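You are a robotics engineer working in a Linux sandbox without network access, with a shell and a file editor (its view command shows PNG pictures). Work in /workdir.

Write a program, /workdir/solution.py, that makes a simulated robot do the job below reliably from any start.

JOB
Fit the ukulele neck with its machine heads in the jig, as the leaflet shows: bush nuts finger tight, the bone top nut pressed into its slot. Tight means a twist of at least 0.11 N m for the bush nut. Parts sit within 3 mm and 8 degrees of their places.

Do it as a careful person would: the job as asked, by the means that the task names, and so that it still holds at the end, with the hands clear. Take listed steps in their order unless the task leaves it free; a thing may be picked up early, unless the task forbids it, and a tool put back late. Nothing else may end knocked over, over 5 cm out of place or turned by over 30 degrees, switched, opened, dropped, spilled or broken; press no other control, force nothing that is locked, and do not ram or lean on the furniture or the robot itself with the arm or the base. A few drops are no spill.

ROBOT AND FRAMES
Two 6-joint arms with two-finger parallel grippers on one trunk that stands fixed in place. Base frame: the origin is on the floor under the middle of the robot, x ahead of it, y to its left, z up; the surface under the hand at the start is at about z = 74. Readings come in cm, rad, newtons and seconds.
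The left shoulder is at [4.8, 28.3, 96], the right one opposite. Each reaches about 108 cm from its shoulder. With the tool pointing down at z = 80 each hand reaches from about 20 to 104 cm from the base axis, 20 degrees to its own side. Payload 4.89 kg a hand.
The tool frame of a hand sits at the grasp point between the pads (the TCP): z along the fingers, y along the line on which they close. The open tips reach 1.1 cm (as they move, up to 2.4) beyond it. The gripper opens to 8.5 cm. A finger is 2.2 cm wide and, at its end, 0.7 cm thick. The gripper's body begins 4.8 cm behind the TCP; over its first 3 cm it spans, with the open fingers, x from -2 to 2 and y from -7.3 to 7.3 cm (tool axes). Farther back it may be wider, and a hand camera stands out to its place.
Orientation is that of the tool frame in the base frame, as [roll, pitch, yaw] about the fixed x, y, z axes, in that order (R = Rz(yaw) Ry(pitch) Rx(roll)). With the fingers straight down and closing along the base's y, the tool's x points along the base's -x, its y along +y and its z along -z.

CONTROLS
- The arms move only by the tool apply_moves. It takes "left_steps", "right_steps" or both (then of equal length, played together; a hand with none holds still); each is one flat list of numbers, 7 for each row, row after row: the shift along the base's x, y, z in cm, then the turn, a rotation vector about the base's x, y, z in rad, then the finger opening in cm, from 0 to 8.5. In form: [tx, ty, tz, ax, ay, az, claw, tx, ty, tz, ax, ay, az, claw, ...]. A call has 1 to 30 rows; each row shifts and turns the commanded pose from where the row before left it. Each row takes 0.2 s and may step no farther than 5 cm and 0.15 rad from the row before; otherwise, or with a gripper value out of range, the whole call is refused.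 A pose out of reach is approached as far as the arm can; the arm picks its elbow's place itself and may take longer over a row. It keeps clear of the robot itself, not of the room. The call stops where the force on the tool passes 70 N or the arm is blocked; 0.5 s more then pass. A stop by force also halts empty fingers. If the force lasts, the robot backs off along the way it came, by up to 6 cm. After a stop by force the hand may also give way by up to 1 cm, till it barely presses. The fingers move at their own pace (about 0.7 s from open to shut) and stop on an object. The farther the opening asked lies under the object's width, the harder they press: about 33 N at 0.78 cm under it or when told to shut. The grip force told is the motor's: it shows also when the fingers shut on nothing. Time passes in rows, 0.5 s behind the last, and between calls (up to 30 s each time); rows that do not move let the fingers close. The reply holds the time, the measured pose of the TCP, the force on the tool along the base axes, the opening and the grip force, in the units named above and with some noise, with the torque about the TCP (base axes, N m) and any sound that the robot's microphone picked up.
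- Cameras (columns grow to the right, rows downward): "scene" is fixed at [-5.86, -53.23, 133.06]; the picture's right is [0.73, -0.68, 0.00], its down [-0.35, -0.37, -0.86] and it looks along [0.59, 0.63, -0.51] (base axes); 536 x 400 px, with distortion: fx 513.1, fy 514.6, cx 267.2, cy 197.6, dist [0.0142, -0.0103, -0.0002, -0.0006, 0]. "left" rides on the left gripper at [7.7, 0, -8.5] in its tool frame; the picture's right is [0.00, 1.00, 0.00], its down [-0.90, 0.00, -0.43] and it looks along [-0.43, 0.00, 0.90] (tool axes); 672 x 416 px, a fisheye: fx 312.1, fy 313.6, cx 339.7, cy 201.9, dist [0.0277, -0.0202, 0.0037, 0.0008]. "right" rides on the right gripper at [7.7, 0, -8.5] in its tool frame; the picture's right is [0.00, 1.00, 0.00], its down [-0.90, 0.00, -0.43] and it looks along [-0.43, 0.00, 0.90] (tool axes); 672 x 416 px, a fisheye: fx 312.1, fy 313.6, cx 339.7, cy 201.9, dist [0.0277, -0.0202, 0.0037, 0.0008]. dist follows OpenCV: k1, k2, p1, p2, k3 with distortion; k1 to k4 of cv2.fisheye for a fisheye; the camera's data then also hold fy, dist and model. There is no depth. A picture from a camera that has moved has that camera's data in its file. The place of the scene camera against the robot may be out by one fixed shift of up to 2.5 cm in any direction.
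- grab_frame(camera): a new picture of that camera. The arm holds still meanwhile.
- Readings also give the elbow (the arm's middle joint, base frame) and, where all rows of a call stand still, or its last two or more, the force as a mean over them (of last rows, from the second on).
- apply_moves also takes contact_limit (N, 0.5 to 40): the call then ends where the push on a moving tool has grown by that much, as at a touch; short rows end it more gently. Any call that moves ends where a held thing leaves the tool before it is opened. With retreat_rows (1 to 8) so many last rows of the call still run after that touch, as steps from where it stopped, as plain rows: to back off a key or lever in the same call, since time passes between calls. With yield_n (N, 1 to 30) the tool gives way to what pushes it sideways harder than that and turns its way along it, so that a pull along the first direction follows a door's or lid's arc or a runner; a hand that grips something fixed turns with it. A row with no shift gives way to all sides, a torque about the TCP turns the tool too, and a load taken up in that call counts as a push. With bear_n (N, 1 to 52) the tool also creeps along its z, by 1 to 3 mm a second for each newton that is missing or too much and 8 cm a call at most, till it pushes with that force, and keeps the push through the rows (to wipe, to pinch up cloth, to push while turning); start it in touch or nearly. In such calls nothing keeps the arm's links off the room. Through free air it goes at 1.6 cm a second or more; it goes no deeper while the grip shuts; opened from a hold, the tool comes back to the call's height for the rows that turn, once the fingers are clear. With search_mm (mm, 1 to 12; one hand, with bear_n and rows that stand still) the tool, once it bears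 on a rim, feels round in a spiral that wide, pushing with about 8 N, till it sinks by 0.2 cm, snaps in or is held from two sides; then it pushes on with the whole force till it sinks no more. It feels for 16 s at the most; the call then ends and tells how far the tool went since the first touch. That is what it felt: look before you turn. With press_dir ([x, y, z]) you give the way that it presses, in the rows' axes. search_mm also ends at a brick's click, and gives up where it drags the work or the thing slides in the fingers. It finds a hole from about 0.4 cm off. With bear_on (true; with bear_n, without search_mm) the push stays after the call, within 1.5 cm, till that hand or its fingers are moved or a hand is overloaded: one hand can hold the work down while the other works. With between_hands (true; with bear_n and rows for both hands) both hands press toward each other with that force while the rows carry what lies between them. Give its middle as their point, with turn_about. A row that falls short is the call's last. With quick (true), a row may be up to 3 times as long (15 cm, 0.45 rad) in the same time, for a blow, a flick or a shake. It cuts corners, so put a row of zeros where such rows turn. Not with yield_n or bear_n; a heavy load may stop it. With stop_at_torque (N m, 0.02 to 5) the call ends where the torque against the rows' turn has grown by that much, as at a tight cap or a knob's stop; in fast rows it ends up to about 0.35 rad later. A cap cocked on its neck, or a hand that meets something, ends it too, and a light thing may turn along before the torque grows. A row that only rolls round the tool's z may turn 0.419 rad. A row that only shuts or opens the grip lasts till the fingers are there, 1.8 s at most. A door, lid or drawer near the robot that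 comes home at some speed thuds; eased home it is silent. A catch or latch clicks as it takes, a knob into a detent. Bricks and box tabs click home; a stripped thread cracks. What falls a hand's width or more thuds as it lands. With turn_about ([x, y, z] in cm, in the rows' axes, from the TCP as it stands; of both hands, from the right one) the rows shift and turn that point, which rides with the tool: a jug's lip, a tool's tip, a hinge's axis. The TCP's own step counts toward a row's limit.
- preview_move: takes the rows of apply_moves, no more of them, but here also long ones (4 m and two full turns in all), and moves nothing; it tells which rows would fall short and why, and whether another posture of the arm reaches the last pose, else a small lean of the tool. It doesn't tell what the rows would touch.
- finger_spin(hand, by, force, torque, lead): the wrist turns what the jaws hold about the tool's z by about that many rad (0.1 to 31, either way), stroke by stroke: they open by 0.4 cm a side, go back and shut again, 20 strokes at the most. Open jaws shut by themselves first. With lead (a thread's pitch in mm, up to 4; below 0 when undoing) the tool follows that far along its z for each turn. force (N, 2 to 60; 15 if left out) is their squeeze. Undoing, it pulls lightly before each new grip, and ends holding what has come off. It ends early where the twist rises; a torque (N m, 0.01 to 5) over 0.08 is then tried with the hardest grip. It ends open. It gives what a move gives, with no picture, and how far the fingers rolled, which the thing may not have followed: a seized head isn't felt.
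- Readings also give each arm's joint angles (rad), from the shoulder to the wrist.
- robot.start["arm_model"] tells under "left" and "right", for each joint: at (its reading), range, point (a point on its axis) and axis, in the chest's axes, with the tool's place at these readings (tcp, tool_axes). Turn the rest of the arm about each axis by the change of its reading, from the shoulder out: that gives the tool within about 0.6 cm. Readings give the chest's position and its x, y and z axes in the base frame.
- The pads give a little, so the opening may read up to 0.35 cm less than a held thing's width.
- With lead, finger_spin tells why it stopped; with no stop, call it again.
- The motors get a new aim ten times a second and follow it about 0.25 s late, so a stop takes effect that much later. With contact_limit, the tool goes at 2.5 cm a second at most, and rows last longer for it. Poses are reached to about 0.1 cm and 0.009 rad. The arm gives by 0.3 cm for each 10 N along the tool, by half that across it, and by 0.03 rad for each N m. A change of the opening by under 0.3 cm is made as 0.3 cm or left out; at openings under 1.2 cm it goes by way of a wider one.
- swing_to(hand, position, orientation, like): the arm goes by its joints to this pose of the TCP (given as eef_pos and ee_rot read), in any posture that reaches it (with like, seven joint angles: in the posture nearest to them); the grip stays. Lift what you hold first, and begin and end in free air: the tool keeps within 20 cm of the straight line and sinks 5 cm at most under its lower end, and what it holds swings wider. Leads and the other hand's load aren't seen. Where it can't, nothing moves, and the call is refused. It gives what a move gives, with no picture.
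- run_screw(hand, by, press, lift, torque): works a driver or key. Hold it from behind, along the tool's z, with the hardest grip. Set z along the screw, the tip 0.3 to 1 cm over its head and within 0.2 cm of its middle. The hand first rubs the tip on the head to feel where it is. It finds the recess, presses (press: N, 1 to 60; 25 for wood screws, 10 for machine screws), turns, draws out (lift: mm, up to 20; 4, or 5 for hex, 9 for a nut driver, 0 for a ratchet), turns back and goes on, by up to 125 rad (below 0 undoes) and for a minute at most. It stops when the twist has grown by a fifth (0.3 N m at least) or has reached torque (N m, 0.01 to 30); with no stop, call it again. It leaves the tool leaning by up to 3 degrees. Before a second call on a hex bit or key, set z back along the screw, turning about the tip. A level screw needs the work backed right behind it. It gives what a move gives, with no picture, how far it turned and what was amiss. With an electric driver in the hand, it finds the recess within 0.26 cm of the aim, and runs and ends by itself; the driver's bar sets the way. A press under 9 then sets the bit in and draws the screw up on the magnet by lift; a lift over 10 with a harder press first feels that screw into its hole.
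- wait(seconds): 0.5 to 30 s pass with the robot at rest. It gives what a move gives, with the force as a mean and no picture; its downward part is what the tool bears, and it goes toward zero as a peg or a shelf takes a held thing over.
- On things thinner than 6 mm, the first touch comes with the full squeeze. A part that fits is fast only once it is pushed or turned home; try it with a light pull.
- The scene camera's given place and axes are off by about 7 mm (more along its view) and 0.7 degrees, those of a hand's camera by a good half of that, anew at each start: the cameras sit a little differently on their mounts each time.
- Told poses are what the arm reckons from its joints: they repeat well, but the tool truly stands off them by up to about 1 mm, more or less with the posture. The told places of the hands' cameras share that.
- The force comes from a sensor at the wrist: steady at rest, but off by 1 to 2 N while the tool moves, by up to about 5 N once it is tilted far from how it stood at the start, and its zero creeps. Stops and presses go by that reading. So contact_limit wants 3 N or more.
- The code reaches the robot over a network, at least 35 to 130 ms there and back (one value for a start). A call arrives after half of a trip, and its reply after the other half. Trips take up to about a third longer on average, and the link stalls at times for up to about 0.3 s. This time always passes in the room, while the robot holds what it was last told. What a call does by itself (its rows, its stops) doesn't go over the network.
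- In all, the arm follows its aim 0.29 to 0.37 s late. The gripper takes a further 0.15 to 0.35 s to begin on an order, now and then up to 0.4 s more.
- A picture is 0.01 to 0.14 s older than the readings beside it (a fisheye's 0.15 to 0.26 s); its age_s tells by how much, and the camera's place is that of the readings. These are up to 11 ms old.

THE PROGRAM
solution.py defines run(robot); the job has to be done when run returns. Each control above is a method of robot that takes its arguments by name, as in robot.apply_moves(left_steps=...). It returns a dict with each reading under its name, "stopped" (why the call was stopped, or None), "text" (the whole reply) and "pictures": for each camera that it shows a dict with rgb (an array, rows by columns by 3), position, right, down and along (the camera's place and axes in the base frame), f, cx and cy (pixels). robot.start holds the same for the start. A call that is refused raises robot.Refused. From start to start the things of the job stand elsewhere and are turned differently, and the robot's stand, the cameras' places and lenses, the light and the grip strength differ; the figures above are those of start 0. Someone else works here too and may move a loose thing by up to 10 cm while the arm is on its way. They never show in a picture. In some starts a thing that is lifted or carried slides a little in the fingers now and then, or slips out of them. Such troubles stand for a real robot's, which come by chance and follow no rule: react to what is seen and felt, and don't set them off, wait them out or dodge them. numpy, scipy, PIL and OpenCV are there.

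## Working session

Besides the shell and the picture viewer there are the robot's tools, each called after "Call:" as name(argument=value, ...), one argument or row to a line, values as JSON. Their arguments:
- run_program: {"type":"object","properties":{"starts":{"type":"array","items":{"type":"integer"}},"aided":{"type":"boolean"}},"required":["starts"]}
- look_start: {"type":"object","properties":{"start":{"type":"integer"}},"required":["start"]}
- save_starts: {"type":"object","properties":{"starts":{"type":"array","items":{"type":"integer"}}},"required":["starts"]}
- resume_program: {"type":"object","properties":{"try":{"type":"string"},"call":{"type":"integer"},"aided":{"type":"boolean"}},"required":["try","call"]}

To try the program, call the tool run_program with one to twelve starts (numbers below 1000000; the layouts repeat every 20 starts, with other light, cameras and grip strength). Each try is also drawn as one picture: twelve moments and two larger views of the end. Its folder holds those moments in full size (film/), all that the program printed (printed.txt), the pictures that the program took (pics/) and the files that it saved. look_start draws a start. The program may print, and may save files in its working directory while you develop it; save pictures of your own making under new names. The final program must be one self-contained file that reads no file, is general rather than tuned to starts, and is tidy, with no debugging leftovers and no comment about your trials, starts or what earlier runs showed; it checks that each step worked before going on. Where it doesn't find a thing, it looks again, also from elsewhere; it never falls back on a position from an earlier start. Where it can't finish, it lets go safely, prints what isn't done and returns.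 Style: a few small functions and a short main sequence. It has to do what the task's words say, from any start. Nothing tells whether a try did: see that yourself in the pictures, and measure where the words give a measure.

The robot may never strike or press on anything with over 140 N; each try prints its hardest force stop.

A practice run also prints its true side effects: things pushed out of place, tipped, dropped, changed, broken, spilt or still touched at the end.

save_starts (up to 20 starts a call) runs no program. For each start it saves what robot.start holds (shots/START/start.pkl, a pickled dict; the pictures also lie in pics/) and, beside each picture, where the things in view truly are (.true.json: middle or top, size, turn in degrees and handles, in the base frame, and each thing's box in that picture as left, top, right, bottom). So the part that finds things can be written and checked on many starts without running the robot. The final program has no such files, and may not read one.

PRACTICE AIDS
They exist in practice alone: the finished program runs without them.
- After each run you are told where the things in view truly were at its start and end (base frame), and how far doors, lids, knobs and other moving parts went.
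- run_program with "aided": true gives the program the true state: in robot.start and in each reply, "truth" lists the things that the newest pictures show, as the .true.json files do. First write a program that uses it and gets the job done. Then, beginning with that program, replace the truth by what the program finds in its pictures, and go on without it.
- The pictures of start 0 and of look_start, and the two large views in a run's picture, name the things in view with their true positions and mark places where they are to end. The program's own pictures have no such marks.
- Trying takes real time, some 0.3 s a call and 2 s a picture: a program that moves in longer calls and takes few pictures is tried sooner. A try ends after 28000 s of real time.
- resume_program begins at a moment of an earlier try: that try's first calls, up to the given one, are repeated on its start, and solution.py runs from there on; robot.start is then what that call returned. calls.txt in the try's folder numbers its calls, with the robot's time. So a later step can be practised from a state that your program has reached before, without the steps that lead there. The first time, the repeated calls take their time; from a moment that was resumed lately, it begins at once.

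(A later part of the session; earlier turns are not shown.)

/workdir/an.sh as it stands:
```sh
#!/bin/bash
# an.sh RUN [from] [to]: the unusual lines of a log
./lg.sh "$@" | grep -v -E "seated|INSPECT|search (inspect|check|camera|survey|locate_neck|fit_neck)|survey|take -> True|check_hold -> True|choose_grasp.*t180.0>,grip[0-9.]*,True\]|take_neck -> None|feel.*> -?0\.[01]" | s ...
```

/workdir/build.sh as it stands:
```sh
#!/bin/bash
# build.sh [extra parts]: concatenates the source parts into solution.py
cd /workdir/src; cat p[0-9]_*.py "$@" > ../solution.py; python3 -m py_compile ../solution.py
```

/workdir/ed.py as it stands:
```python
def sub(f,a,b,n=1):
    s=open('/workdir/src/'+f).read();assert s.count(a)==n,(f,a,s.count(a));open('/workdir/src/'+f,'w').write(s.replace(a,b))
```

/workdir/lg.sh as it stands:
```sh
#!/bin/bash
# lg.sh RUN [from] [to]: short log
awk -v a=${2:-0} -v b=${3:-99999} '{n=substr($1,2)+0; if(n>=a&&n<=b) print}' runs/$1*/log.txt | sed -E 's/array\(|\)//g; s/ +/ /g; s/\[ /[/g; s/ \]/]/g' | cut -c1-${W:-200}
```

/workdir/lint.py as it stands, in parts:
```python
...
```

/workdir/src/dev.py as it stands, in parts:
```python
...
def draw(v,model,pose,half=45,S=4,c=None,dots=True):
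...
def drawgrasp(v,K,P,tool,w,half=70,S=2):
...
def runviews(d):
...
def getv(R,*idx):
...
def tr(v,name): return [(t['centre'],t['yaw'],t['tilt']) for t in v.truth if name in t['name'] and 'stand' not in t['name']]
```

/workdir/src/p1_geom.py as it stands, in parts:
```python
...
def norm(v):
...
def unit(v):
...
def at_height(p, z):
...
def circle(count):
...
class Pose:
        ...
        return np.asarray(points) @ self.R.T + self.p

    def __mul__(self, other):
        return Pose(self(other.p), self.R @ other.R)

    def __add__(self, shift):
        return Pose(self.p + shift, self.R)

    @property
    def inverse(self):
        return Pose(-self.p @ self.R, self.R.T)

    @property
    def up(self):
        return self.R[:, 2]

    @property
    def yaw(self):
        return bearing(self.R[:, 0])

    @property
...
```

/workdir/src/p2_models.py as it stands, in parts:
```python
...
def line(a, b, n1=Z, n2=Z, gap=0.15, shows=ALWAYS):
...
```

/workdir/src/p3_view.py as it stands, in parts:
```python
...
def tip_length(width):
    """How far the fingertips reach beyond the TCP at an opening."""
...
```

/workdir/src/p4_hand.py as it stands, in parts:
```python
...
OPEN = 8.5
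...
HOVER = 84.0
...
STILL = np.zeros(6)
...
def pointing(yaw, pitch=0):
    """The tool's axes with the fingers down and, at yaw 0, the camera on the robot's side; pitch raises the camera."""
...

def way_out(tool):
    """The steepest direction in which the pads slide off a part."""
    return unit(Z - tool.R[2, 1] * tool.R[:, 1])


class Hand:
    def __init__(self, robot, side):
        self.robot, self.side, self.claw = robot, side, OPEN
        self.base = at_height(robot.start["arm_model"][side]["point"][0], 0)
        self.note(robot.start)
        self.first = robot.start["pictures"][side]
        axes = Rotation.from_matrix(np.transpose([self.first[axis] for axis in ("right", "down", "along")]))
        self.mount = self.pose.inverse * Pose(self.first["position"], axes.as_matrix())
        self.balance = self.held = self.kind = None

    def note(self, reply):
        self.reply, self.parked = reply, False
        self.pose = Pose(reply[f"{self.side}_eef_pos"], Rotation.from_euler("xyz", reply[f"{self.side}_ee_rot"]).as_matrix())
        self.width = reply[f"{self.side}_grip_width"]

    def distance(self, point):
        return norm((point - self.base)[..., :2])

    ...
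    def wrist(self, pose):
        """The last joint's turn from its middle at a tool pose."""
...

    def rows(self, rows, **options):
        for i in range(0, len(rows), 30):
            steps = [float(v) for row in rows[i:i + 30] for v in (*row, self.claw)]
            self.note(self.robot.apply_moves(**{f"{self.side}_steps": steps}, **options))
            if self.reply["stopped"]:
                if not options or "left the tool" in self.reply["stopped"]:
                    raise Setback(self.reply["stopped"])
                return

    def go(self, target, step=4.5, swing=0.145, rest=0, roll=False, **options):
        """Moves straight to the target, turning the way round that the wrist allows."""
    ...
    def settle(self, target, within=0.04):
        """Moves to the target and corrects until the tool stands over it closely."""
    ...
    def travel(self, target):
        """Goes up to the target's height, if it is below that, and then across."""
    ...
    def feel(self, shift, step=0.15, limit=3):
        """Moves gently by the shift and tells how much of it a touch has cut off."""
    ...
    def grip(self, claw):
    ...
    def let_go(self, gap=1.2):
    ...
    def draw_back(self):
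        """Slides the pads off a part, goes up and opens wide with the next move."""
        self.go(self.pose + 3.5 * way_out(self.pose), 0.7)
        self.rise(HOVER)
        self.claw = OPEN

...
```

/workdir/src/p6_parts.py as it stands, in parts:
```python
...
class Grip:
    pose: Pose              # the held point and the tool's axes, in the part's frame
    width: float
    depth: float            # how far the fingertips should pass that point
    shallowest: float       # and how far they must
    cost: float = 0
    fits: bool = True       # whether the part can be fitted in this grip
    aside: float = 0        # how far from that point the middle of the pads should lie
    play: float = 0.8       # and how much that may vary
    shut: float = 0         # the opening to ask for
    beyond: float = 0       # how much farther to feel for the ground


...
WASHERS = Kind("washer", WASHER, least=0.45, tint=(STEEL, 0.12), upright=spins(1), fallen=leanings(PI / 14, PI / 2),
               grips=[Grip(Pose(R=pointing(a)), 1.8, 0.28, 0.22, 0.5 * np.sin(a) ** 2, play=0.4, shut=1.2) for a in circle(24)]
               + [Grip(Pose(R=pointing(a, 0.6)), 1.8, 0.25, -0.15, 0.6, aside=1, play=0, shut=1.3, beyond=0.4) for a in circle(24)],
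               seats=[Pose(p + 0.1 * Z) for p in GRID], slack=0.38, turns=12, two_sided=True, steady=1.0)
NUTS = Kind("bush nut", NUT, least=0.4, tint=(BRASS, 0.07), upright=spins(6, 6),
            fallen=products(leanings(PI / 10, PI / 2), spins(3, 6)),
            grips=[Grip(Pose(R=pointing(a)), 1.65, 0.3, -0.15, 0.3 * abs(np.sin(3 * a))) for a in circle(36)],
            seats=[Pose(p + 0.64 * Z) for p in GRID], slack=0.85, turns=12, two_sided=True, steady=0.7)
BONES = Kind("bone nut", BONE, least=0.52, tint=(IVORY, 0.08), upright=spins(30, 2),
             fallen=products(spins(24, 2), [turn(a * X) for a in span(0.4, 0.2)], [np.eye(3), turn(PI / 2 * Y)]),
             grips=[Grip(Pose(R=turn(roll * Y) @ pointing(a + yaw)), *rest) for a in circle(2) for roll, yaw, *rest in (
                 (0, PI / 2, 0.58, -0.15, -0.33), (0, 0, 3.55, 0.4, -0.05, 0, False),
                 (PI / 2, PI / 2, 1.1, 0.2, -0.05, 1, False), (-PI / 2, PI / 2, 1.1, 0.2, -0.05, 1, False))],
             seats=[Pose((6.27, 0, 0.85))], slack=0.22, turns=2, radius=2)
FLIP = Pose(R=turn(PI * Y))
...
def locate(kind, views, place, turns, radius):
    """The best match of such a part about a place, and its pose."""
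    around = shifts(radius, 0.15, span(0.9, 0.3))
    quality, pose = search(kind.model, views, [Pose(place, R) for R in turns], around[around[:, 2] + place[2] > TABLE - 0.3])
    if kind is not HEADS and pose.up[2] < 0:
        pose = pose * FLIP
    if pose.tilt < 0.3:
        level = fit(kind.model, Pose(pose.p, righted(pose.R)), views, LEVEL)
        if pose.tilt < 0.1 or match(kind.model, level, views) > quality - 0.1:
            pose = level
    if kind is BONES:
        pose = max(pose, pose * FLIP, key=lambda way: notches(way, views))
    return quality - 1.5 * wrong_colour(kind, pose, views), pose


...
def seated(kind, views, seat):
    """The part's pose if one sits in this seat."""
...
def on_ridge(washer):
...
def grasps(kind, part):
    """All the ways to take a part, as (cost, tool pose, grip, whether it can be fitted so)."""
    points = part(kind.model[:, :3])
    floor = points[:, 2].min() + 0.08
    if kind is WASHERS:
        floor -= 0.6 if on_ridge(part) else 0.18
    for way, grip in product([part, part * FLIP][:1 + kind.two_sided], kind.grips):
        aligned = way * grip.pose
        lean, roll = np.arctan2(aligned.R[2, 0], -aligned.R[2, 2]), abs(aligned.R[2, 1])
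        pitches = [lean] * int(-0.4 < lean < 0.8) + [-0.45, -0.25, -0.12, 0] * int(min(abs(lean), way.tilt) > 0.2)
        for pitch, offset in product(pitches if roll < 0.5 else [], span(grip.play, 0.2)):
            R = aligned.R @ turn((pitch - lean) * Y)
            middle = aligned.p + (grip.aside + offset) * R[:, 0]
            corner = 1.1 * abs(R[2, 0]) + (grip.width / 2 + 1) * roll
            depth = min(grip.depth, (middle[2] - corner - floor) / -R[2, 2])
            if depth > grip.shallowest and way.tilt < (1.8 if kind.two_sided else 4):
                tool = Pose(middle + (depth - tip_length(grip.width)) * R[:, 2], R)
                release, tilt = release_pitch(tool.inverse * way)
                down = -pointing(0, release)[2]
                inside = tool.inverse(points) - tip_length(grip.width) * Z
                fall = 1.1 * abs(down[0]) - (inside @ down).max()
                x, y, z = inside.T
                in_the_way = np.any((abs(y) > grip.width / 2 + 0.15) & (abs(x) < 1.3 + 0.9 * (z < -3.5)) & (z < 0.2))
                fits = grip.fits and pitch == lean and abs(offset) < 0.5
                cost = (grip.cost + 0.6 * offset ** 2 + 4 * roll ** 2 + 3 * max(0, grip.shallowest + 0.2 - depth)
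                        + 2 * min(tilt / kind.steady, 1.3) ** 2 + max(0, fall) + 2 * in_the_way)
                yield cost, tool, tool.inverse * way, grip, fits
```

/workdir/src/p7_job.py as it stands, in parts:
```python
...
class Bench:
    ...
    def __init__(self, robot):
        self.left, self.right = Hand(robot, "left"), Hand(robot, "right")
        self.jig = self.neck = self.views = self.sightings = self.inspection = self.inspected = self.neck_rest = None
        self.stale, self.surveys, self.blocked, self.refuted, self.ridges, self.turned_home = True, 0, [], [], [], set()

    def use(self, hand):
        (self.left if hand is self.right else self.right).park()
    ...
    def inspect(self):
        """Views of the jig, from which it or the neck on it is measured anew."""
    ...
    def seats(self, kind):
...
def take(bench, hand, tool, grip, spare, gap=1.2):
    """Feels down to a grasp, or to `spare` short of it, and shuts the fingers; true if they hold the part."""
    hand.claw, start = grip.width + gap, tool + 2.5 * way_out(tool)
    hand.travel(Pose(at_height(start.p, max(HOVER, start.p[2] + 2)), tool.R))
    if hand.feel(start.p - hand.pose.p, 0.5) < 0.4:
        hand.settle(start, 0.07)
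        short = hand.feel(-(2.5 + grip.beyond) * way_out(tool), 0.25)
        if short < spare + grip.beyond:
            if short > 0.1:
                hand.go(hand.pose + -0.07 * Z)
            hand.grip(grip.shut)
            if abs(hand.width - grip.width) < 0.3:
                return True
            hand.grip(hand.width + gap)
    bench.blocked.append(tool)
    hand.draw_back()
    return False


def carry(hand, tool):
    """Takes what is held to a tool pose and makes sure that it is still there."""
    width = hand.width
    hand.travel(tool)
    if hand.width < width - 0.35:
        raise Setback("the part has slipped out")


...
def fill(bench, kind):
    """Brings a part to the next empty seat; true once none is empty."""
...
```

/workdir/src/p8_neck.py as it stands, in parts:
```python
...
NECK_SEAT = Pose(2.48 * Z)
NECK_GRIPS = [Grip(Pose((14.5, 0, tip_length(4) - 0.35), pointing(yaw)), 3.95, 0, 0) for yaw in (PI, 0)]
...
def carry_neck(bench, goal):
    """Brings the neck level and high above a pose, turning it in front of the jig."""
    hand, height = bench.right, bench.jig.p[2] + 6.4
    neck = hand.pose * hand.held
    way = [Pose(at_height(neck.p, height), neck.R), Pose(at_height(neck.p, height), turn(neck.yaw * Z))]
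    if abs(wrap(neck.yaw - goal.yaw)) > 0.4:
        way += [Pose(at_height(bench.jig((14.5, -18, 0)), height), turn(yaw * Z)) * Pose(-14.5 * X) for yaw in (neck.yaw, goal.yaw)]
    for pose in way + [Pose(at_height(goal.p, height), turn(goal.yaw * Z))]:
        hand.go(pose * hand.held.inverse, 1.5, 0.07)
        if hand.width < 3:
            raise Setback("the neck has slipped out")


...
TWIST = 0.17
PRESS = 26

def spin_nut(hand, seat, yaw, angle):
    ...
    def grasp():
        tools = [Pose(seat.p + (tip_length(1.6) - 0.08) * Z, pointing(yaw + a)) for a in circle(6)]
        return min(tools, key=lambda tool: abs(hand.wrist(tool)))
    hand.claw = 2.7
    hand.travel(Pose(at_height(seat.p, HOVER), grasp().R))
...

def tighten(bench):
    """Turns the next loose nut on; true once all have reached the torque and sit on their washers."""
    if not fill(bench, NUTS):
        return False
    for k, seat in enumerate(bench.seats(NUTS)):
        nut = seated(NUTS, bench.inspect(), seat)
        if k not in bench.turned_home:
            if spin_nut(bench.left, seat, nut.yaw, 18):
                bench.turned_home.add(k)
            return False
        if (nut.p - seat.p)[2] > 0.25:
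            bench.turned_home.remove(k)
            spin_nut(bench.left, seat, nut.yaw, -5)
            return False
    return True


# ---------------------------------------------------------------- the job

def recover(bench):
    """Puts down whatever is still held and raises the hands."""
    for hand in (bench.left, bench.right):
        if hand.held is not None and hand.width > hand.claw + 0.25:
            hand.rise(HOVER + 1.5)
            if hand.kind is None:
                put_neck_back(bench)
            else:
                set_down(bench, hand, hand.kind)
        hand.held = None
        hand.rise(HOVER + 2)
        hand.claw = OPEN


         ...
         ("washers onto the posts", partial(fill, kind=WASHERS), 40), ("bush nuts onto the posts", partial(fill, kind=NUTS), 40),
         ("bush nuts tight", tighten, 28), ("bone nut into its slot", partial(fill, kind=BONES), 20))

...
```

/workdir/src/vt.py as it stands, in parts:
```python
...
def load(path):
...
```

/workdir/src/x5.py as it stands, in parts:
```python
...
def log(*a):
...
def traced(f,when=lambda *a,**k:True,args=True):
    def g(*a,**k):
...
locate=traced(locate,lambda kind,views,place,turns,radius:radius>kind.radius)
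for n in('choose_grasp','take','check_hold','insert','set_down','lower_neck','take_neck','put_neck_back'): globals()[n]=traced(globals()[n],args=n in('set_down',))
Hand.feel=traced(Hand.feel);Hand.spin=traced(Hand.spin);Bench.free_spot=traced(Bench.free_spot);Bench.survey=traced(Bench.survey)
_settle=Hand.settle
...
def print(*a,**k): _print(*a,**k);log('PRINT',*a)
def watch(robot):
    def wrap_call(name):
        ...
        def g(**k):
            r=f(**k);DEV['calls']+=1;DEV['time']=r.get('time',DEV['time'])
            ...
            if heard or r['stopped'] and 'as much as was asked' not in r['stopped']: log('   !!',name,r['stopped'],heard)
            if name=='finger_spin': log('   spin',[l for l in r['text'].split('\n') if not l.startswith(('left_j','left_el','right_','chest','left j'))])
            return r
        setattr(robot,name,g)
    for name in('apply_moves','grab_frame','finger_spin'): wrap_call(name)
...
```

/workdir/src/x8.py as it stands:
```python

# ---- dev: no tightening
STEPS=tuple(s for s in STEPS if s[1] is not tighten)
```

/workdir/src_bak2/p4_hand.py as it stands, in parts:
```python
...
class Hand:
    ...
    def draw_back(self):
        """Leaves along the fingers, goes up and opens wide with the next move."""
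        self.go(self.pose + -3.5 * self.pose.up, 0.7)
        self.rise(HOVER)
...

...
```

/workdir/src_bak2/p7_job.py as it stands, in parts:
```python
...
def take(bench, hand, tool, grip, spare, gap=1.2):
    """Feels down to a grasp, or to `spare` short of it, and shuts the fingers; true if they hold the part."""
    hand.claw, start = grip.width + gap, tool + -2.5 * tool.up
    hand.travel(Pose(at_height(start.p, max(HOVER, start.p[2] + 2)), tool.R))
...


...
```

```bash
cd /workdir; python3 - <<'E'
from ed import sub
sub('p4_hand.py','''def way_out(tool):
    """The steepest direction in which the pads slide off a part."""
    return unit(Z - tool.R[2, 1] * tool.R[:, 1])


''','')
sub('p4_hand.py',"self.pose + 3.5 * way_out(self.pose)","self.pose + -3.5 * self.pose.up")
sub('p4_hand.py','"""Slides the pads off a part, goes up and opens wide with the next move."""','"""Leaves along the fingers, goes up and opens wide with the next move."""')
sub('p4_hand.py','''    def distance(self, point):''','''    @property
    def holds(self):
        return self.width > self.claw + 0.17

    def distance(self, point):''')
sub('p4_hand.py','''    def rows(self, rows, **options):''','''    def handiest(self, poses):
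        return min(poses, key=lambda pose: abs(self.wrist(pose)))

    def rows(self, rows, **options):''')
sub('p7_job.py',"tool + 2.5 * way_out(tool)","tool + -2.5 * tool.up")
sub('p7_job.py',"""        short = hand.feel(-(2.5 + grip.beyond) * way_out(tool), 0.25)
        if short < spare + grip.beyond:
            if short > 0.1:
                hand.go(hand.pose + -0.07 * Z)
            hand.grip(grip.shut)
            if abs(hand.width - grip.width) < 0.3:
""","""        if hand.feel(2.5 * tool.up, 0.25) < spare:
            if grip.grounded:
                hand.feel(-0.6 * Z)
                hand.go(hand.pose + -0.2 * Z)
            hand.grip(grip.shut)
            if hand.holds and abs(hand.width - grip.width) < 0.3:
""")
sub('p7_job.py',"""    width = hand.width
    hand.travel(tool)
    if hand.width < width - 0.35:
""","""    hand.travel(tool)
    if not hand.holds:
""")
sub('p7_job.py',"""            if kind is BONES:
                hand.rows([STILL] * 8, bear_n=PRESS)
""","")
sub('p7_job.py',"""        self.stale, self.surveys, self.blocked, self.refuted, self.ridges, self.turned_home = True, 0, [], [], [], set()
""","""        self.stale, self.surveys, self.blocked, self.refuted, self.ridges, self.turned_home = True, 0, [], [], [], set()
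        self.nudges, self.presses, self.snapped = 0, 0, False
""")
sub('p6_parts.py',"""    beyond: float = 0       # how much farther to feel for the ground
""","""    grounded: bool = False  # whether the fingertips must bear on the ground
""")
sub('p6_parts.py',"1.8, 0.25, -0.15, 0.6, aside=1, play=0, shut=1.3, beyond=0.4)","1.8, 0.1, -0.3, 0.6, aside=1.17, play=0, shut=1.45, grounded=True)")
sub('p6_parts.py',"""    floor = points[:, 2].min() + 0.08
    if kind is WASHERS:
        floor -= 0.6 if on_ridge(part) else 0.18
""","""    floor = points[:, 2].min() + 0.08 - 0.6 * (kind is WASHERS and on_ridge(part))
""")
sub('p8_neck.py',"        if hand.width < 3:\n","        if not hand.holds:\n")
sub('p8_neck.py',"hand.held is not None and hand.width > hand.claw + 0.25","hand.held is not None and hand.holds")
sub('p8_neck.py',"""        tools = [Pose(seat.p + (tip_length(1.6) - 0.08) * Z, pointing(yaw + a)) for a in circle(6)]
        return min(tools, key=lambda tool: abs(hand.wrist(tool)))
""","""        return hand.handiest(Pose(seat.p + (tip_length(1.6) - 0.08) * Z, pointing(yaw + a)) for a in circle(6))
""")
sub('p8_neck.py',"PRESS = 26","PRESS = 28")
sub('p8_neck.py','''def tighten(bench):
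    """Turns the next loose nut on; true once all have reached the torque and sit on their washers."""
    if not fill(bench, NUTS):
        return False
''','''def straighten(bench):
    """Where the neck has swung off the jig's middle line, shuts the fingers round it there; true if it lay straight."""
    if abs(bench.jig.inverse(bench.neck(NECK_GRIPS[0].pose.p))[1]) < 0.14 + 0.02 * bench.nudges:
        return True
    bench.nudges += 1
    tool = bench.left.handiest(bench.jig * NECK_SEAT * grip.pose for grip in NECK_GRIPS)
    if take(bench, bench.left, tool, NECK_GRIPS[0], 0.6, gap=2.5):
        bench.left.let_go(2.2)
    return False


def tighten(bench):
    """Turns the next loose nut on; true once all have reached the torque and sit on their washers."""
    if not (fill(bench, NUTS) and straighten(bench)):
        return False
''')
sub('p8_neck.py','''# ---------------------------------------------------------------- the job
''','''def press(hand, bone, force):
    """Presses on the bone nut with the shut fingers; true if it snaps home and stays there."""
    tool = hand.handiest(Pose(bone.p + (0.55 + tip_length(0)) * Z, pointing(bone.yaw + a)) for a in circle(2))
    hand.claw, hand.sounds = 0, ""
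    hand.travel(Pose(at_height(tool.p, HOVER + 1), tool.R))
    hand.settle(tool + 0.8 * Z, 0.07)
    if hand.feel(-1.3 * Z) < 0.9:
        hand.rows([STILL] * 15, bear_n=force)
    hand.draw_back()
    return hand.sounds.rfind("snap") > hand.sounds.rfind("pop")


def fit_bone(bench):
    """Sets the bone nut into its slot and presses it; true once it has snapped in or stands right down."""
    if not fill(bench, BONES):
        bench.presses, bench.snapped = 0, False
        return False
    seat, = bench.seats(BONES)
    bone = seated(BONES, bench.inspect(), seat)
    if bench.snapped or bench.presses > 2 and (bone.p - seat.p)[2] < 0.07:
        return True
    bench.snapped = press(bench.left, bone, min(PRESS + 5 * bench.presses, 40))
    bench.presses += 1
    return False


# ---------------------------------------------------------------- the job
''')
sub('p8_neck.py','partial(fill, kind=BONES), 20)','fit_bone, 24)')
sub('p8_neck.py','tighten, 28)','tighten, 32)')
sub('p4_hand.py',"        self.robot, self.side, self.claw = robot, side, OPEN\n",'        self.robot, self.side, self.claw, self.sounds = robot, side, OPEN, ""\n')
sub('p4_hand.py',"""        self.reply, self.parked = reply, False
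""","""        self.reply, self.parked = reply, False
        self.sounds += "".join(line for line in reply["text"].splitlines() if line.startswith("heard"))
""")
sub('x5.py',"'put_neck_back')","'put_neck_back','press')")
sub('x5.py',"Hand.feel=traced(Hand.feel);","""_grip=Hand.grip
def _g(self,claw):
    _grip(self,claw)
    if 1<claw<1.5: log('   grip',claw,self.width,self.reply[self.side+'_gripper_force'])
Hand.grip=_g
Hand.feel=traced(Hand.feel);""")
sub('x5.py',"""            if name=='finger_spin': log('   spin',[l for l in r['text'].split('\\n') if not l.startswith(('left_j','left_el','right_','chest','left j'))])
""","")
E
python3 -c "
import pickle
d=pickle.load(open('/workdir/shots/0/start.pkl','rb'));print([k for k in d]);print(d['text'][:200])"
cat > src/x11.py <<'E'
FROM,UPTO,JIGAT=5,6,(73.95,9.55)
def practise(bench):
    bench.inspect();h=bench.left
    for side in(.5,-.5):
        tool=h.handiest(bench.jig*NECK_SEAT*g.pose for g in NECK_GRIPS)+side*X
        take(bench,h,tool,NECK_GRIPS[0],.6,gap=2.5);h.let_go(2.2)
        for i in range(3):
            bench.inspect();bench.nudges=0
            if straighten(bench): break
    return True
STEPS=STEPS[:5]+(STEPS[5],('practise',practise,1));UPTO=7
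E
./build.sh x5.py x10.py x11.py; python3 lint.py
```

```text
['stopped', 'text', 'time', 'left_eef_pos', 'left_ee_rot', 'left_ft_force', 'left_torque', 'left_grip_width', 'left_gripper_force', 'left_joint angles', 'left_elbow', 'right_eef_pos', 'right_ee_rot', 'right_ft_force', 'right_torque', 'right_grip_width', 'right_gripper_force', 'right_joint angles', 'right_elbow', 'chest position', 'chest axes', 'pictures', 'arm_model']
time: 0.0
left_eef_pos: [63.35, 23.46, 99.22]
left_ee_rot: [3.142, 0.0, -3.141]
left_ft_force: [0.0, 0.0, 0.0]
left_torque: [0.0, 0.0, 0.0]
left_grip_width: 8.51
left_gripper_force: 0.1
left_joint ang
unused globals ['os']
unused attrs ['__repr__'] []
```

Call:
resume_program(
  try="037_start46",
  call=303,
  aided=true,
)

```text
start 46: the program ran to its end; ended at 831 s after 175 calls; force stops 0; side effects: none; picture: runs/047_start46/film.png
truly, at the start (base frame, cm): ukulele neck middle [51.5, 6.7, 76.7], turned 93.0 degrees; machine head middle [61.7, 14.0, 76.3], turned -171.0 degrees; bush washer middle [63.3, -7.5, 75.7], turned -90.0 degrees; machine head middle [62.4, 25.3, 76.3], turned -164.0 degrees; bush washer middle [63.3, -11.7, 75.7], turned -90.0 degrees; machine head middle [62.5, 4.8, 76.3], turned 94.0 degrees; bush washer middle [63.3, -15.9, 75.7], turned -90.0 degrees; machine head middle [60.9, 0.1, 76.3], turned -93.0 degrees; bush washer middle [63.3, -20.1, 75.7], turned -90.0 degrees; bush nut middle [45.1, -20.4, 74.4], turned 162.0 degrees; bush nut middle [70.1, -29.2, 74.4], turned -19.0 degrees; bush nut middle [59.8, -29.8, 74.4], turned 32.0 degrees; bush nut middle [63.5, -3.9, 74.4], turned 49.0 degrees; bone top nut middle [56.3, -18.6, 74.5], turned -172.0 degrees; address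 label middle [68.8, 34.0, 81.5], turned -90.0 degrees; fittings board middle [61.5, -16.5, 74.8], turned -90.0 degrees
truly, at the end (base frame, cm): ukulele neck middle [74.0, -5.2, 77.5], turned -90.0 degrees; machine head middle [70.5, 7.2, 77.5], turned 90.0 degrees; bush washer middle [62.5, 10.0, 74.1], turned -119.0 degrees; machine head middle [77.6, 12.0, 77.5], turned -90.0 degrees; bush washer middle [63.3, -11.7, 75.7], turned -90.0 degrees; machine head middle [77.6, 6.9, 77.5], turned -90.0 degrees; bush washer middle [63.3, -15.9, 75.7], turned -90.0 degrees; machine head middle [70.5, 12.4, 77.5], turned 90.0 degrees; bush washer middle [63.3, -20.1, 75.7], turned -90.0 degrees; bush nut middle [45.1, -20.4, 74.4], turned 162.0 degrees; bush nut middle [70.1, -29.2, 74.4], turned -19.0 degrees; bush nut middle [59.8, -29.8, 74.4], turned 32.0 degrees; bush nut middle [63.5, -3.9, 74.4], turned 49.0 degrees; bone top nut middle [74.1, 3.3, 78.6], turned 90.0 degrees; blue mailer right front ear middle [50.3, 51.3, 74.2], turned to -0.0 degrees (shut 90.0, open 0.0); blue mailer front wall middle [50.2, 61.5, 74.1], turned to -0.0 degrees (shut 90.0, open 0.0)
truly, parts that move: blue mailer right front ear turns from 90 (shut) to 0 (open) degrees: -0 at the start, -0 to -0 on the way, -0 at the end; blue mailer front wall turns from 90 (shut) to 0 (open) degrees: -0 at the start, -0 to -0 on the way, -0 at the end; blue mailer right inner wall turns from 90 (shut) to 0 (open) degrees: 0 at the start, 0 to 0 on the way, 0 at the end; blue mailer right wall top turns from 90 (shut) to 0 (open) degrees: -0 at the start, -0 to -0 on the way, -0 at the end; blue mailer right back ear turns from 90 (shut) to 0 (open) degrees: -0 at the start, -0 to -0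 on the way, -0 at the end
Done: first
Done: bone nut into its slot
Done: practise
```

```bash
cd /workdir; ./lg.sh 047_start46 60 | grep -v -E "search" | cut -c1-150
```

```text
[63 631s] survey -> None
[69 643s] INSPECT <[73.95 9.53 75.31] y-90.1 t0.0> <[0.03 -0.08 2.38] y0.0 t0.0> truth neck [74.0, -5.2, 77.5]y-90t0 real 127
[69 643s] seated bone nut 0.40[-0.06 0.14 -0.83] False
[75 666s] locate bone nut [#71,#73,#75] [56.27, -18.54, 74.53] [270] 2.60 -> [0.77,<[56.19 -18.61 74.54] y8.2 t0.0>]
[75 666s] choose_grasp -> [<[56.13 -18.21 77.12] y-81.8 t180.0>,<[0.4 0. 2.57] y-90.0 t180.0>,grip0.58,True]
[77 673s] feel left [0.05, 0.02, -4.43] 0.50 -> -0.01
[79 677s] feel left [0. , 0. , -2.5] 0.25 -> -0.02
[80 679s] take -> True
[83 684s] check_hold -> True
[86 688s] feel left [-0. , -0. , -1.5] 0.25 -> 0.10
[88 693s] feel left [-0. , -0. , -1.2] 0.10 -> 0.28
[88 693s] insert -> True
[96 703s] INSPECT <[73.95 9.53 75.31] y-90.1 t0.0> <[0.02 -0.07 2.38] y0.1 t0.0> truth neck [74.0, -5.2, 77.5]y-90t0 real 204
[96 703s] seated bone nut 0.70[0.04 -0.03 0.09] True
[96 703s] INSPECT <[73.95 9.53 75.31] y-90.1 t0.0> <[0.02 -0.07 2.38] y0.1 t0.0> truth neck [74.0, -5.2, 77.5]y-90t0 real 204
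[96 703s] seated bone nut 0.70[0.04 -0.03 0.09] True
[99 710s] feel left [-0. , -0. , -1.3] -> 0.53
[100 714s] !! apply_moves None ['heard: snap']
[100 714s] bear {'bear_n': 28} <[73.92 3.24 81.39] y89.8 t179.7>
[102 717s] press -> True
[109 725s] INSPECT <[73.95 9.53 75.31] y-90.1 t0.0> <[0.05 -0.02 2.38] y-0.1 t0.0> truth neck [74.0, -5.2, 77.5]y-90t0 real 232
[109 725s] seated bone nut 0.61[-0. -0. 0.01] True
[109 725s] INSPECT <[73.95 9.53 75.31] y-90.1 t0.0> <[0.05 -0.02 2.38] y-0.1 t0.0> truth neck [74.0, -5.2, 77.5]y-90t0 real 233
[109 725s] seated bone nut 0.61[-0. -0. 0.01] True
[109 725s] PRINT Done: bone nut into its slot
[109 725s] INSPECT <[73.95 9.53 75.31] y-90.1 t0.0> <[0.05 -0.02 2.38] y-0.1 t0.0> truth neck [74.0, -5.2, 77.5]y-90t0 real 233
[111 731s] feel left [0.04, -0. , -1.96] 0.50 -> 0.02
[113 735s] feel left [-0. , 0. , -2.5] 0.25 -> -0.06
[114 737s] take -> True
[124 750s] INSPECT <[73.95 9.53 75.31] y-90.1 t0.0> <[0.01 0.04 2.36] y1.4 t0.0> truth neck [74.4, -5.2, 77.5]y-88t0 real 259
[126 756s] feel left [0.05, -0. , -2.] 0.50 -> 0.06
[128 760s] feel left [-0. , 0. , -2.5] 0.25 -> -0.04
[129 761s] take -> True
[139 775s] INSPECT <[73.95 9.53 75.31] y-90.1 t0.0> <[0.02 -0.04 2.39] y0.2 t0.0> truth neck [74.0, -5.2, 77.5]y-90t0 real 282
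[141 780s] feel left [0.06, -0.01, -1.93] 0.50 -> 0.04
[143 784s] feel left [-0. , 0. , -2.5] 0.25 -> 0.00
[144 785s] take -> True
[154 798s] INSPECT <[73.95 9.53 75.31] y-90.1 t0.0> <[-0.01 -0.02 2.38] y-1.6 t0.0> truth neck [73.6, -5.2, 77.5]y-91t0 real 303
[156 804s] feel left [-0.04, 0.03, -2.02] 0.50 -> 0.02
[158 808s] feel left [-0. , 0. , -2.5] 0.25 -> -0.05
[159 810s] take -> True
[169 823s] INSPECT <[73.95 9.53 75.31] y-90.1 t0.0> <[-0. 0.08 2.38] y-0.2 t0.0> truth neck [74.0, -5.2, 77.5]y-90t0 real 326
[169 823s] PRINT Done: practise
[172 831s] END real 332
```

```bash
cd /workdir; for s in 172 173 174; do echo == $s; ./an.sh 043_start$s | grep -v -E "insert -> True|PRINT Done|free_spot|set_down|feel (left|right) -(4\.|1\.[12][0-9]*) ->| spin |finger_spin|DROPPED|on purpose|locate.*\[0.[6-8].* t0.0>|thud" | cut -c1-130; done
```

```text
== 172
[204] feel left -1.31 -> 0.76
[231] locate machine head -> [0.54,<[53.36 24.17 75.17] y27.2 t92.6>]
[231] choose_grasp -> [<[51.82 27.18 76.89] y117.2 t154.2>,<[-2.3 0. 3.02] y90.0 t113.2>,grip0.95,False]
[286] locate machine head -> [0.49,<[58.07 27.27 75.11] y-29.3 t88.8>]
[286] choose_grasp -> [<[55.3 29.11 76.88] y146.5 t154.2>,<[-2.23 -0. 3.04] y-180.0 t117.0>,grip0.95,False]
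[376] feel right -3.74 -> 0.35
[376] lower_neck -> True
[635] locate bush nut -> [0.70,<[52.13 -17.08 74.87] y10.9 t31.2>]
[774] locate bone nut -> [0.71,<[61.7 -17.69 74.3] y14.0 t81.2>]
[774] choose_grasp -> [<[62.53 -17.46 76.43] y14.8 t173.1>,<[-0.6 0. 2.22] y-0.0 t105.6>,grip3.55,False]
[807] take -> False
[820] locate bone nut -> [-0.47,<[58.59 15.12 74.53] y-158.3 t155.5>]
[820] PRINT Trying again: a bone nut isn't where it was last seen
[875] bear {'bear_n': 26} <[69.11 13.32 81.1] y-179.7 t179.7>
[876] !! apply_moves None ['heard: snap']
[888] END real 3733
== 173
[93] feel left -2.5 -> 0.36
[219] feel left -1.3 -> 0.20
[235] locate machine head -> [0.51,<[64.77 35.7 75.46] y5.9 t107.3>]
[235] choose_grasp -> [<[65.06 32.37 76.69] y-82.9 t154.1>,<[-2.47 0. 2.55] y-90.0 t98.5>,grip0.95,False]
[336] feel right -3.74 -> 1.42
[337] bear {'bear_n': 6} <[74.05 5.14 79.64] y-90.0 t179.4>
[337] lower_neck -> True
[519] choose_grasp -> [<[67.22 -18. 76.59] y47.5 t180.0>,<[0. 0. 2.13] y20.0 t180.0>,grip1.65,False]
[523] feel right -2.5 -> 0.56
[525] take -> False
[541] choose_grasp -> [<[67.08 -18.59 76.63] y-102.7 t180.0>,<[-0.6 -0. 2.13] y-130.0 t180.0>,grip1.65,False]
[545] feel right -2.5 -> 0.86
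[547] take -> False
[563] choose_grasp -> [<[66.61 -17.86 76.63] y-12.5 t180.0>,<[0.6 0. 2.13] y-40.0 t180.0>,grip1.65,False]
[675] locate bush nut -> [0.59,<[60.14 -18.88 74.72] y-13.9 t34.4>]
[675] choose_grasp -> [<[59.58 -19.49 76.94] y-76.4 t162.0>,<[-0.2 0. 2.36] y-62.1 t156.4>,grip1.65,False]
[832] locate bone nut -> [0.65,<[65.58 -14.36 75.11] y93.7 t22.2>]
[911] insert -> False
[949] !! apply_moves None ['heard: snap']
[949] bear {'bear_n': 26} <[74.05 13.29 81.1] y-179.9 t179.5>
[950] !! apply_moves None ['heard: pop']
[962] END real 3883
== 174
[264] locate machine head -> [0.53,<[54.25 28.09 75.42] y36.2 t104.6>]
[264] choose_grasp -> [<[52.26 30.83 76.79] y126.5 t154.2>,<[-2.45 0. 2.71] y90.0 t101.2>,grip0.95,False]
[271] !! apply_moves stopped in row 3 (left hand: the held thing left the tool; the commanded pose is now the measured one []
[271] PRINT Trying again: stopped in row 3 (left hand: the held thing left the tool; the commanded pose is now the measured one
[312] locate machine head -> [0.52,<[55.69 26.71 75.17] y46.9 t91.1>]
[312] choose_grasp -> [<[53.54 28.72 76.88] y136.9 t165.7>,<[-2.43 -0. 2.38] y90.0 t103.3>,grip0.95,False]
[403] feel right -3.72 -> 1.39
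[404] bear {'bear_n': 6} <[74.1 -0.06 79.67] y-90.2 t179.5>
[404] lower_neck -> True
[630] feel left -1.3 -> 0.75
[866] locate bone nut -> [0.70,<[65.7 -24.16 74.98] y30.4 t15.3>]
[866] choose_grasp -> [<[65.71 -23.93 77.55] y-59.6 t177.3>,<[0.2 0. 2.57] y-90.0 t164.9>,grip0.58,False]
[906] !! apply_moves None ['heard: snap']
[906] bear {'bear_n': 26} <[74.16 8.42 81.11] y-179.2 t179.8>
[919] END real 3878
```

```bash
cd /workdir; ./lg.sh 043_start173 832 950 | grep -v -E "seated|INSPECT|search insp" | sed -E 's/\[#[0-9#,]+\] \[[-0-9., ]+\] \[[0-9]+\] [0-9.]+ //; s/(feel [a-z]+) \[.*, (-?[0-9.]+) ?\] [0-9.]+/\1 \2/' | cut -c1-120; cat > src/t15.py <<'E'
from dev import *
R=runviews('043_start173');V=getv(R,515,517,519);P=Pose((67.22,-18,74.47))
ims=[drawgrasp(v,NUTS,P,Pose((67.22,-18,76.59),pointing(np.radians(47.5-180))),2.85,100,2) for v in V]
k=[i for i in R if 835<i<950 and norm(R[i]['tool'][0])<1];print(k)
for i in k: v,=getv(R,i);print(tr(v,'bone'));ims.append(draw(v,None,Pose((0,0,3)),100,2))
cv2.imwrite('/workdir/v/a.png',np.hstack(ims))
E
cd src; python3 t15.py
```

```text
[832 2110s] locate bone nut -> [0.65,<[65.58 -14.36 75.11] y93.7 t22.2>]
[832 2110s] choose_grasp -> [<[66.55 -14.32 77.49] y-176.1 t157.8>,<[0. 0. 2.57] y90.0 t180.0>,grip0.58,True]
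[834 2118s] feel left -4. -> -0.02
[836 2122s] feel left -2.5 -> -0.00
[837 2123s] take -> True
[840 2128s] search check_hold [#840] [0.58,<[0. 0. 2.58] y90.0 t180.0>]
[840 2128s] search check_hold [#840] [0.60,<[-0.12 -0. 3.46] y90.0 t155.6>]
[840 2128s] check_hold -> True
[843 2132s] feel left -1.5 -> 0.07
[846 2137s] feel left -1.24 -> 0.40
[851 2144s] feel left -1.27 -> 0.48
[854 2149s] feel left -1.22 -> 0.70
[857 2154s] feel left -1.18 -> 0.40
[862 2162s] feel left -1.29 -> 0.40
[866 2168s] feel left -1.24 -> 0.46
[877 2182s] feel left -1.19 -> 0.63
[884 2191s] feel left -1.2 -> 0.68
[894 2204s] feel left -1.25 -> 0.54
[899 2210s] feel left -1.19 -> 0.99
[910 2223s] feel left -1.23 -> 0.88
[911 2224s] insert -> False
[912 2226s] free_spot left 0.00 -> <[62.5 19. 74.] y157.8 t180.0>
[915 2234s] feel left -4. -> 1.52
[918 2238s] set_down left bone nut -> None
[931 2254s] locate bone nut -> [0.74,<[62.6 18.93 74.46] y67.5 t0.0>]
[931 2254s] choose_grasp -> [<[62.6 18.93 77.03] y157.5 t180.0>,<[0. -0. 2.57] y90.0 t180.0>,grip0.58,True]
[933 2261s] feel left -4.47 -> -0.08
[937 2268s] feel left -2.5 -> -0.00
[938 2269s] take -> True
[941 2273s] search check_hold [#941] [0.52,<[0.05 0. 2.58] y90.0 t180.0>]
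[941 2273s] search check_hold [#941] [0.45,<[-0.23 0. 3.21] y90.0 t151.0>]
[941 2273s] check_hold -> True
[944 2277s] feel left -1.5 -> 0.04
[948 2284s] feel left -1.19 -> 0.27
[948 2284s] insert -> True
[949 2286s] !! apply_moves None ['heard: snap']
[949 2286s] bear {'bear_n': 26} <[74.05 13.29 81.1] y-179.9 t179.5>
[950 2289s] !! apply_moves None ['heard: pop']
[840, 941]
[([74.1, 13.3, 81.4], -90.0, 1)]
[([74.0, 13.3, 81.5], -90.0, 1)]
```

View /workdir/v/a.png

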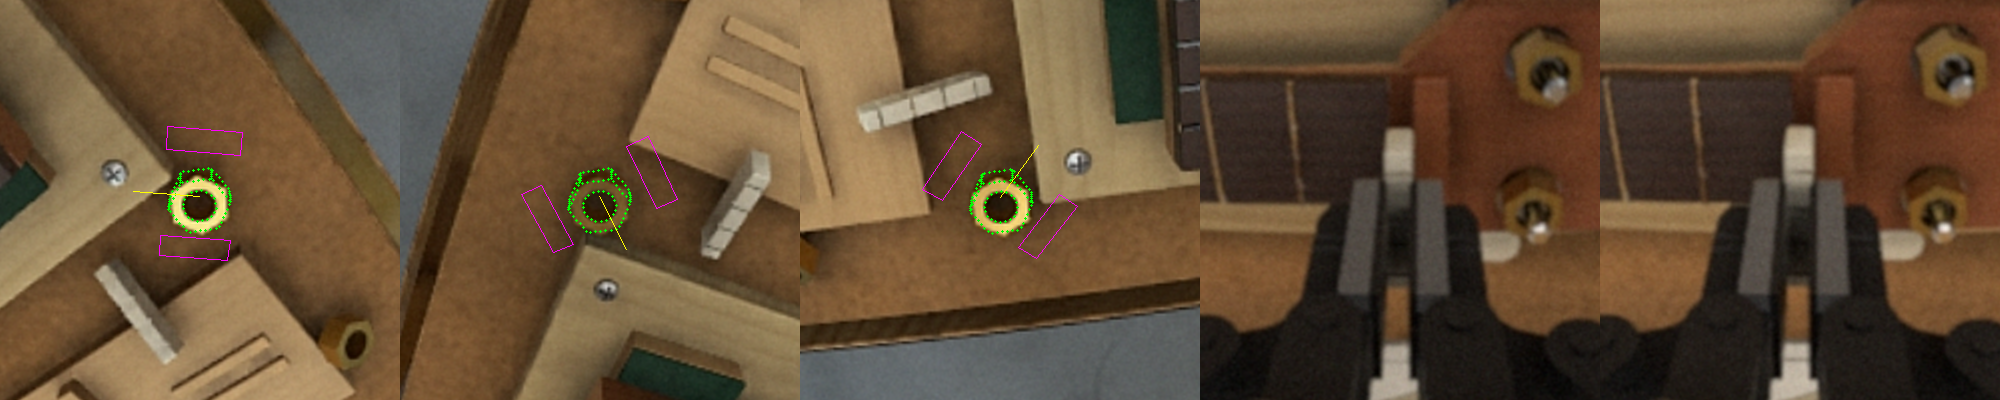

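```bash
cd /workdir; python3 - <<'E'
from ed import sub
sub('p6_parts.py',"seats=[Pose((6.27, 0, 0.85))], slack=0.22","seats=[Pose((6.27, 0, 0.85))], slack=0.26")
E
./build.sh x5.py x8.py; python3 lint.py
```

```text
unused globals ['os']
unused attrs ['__repr__'] []
```

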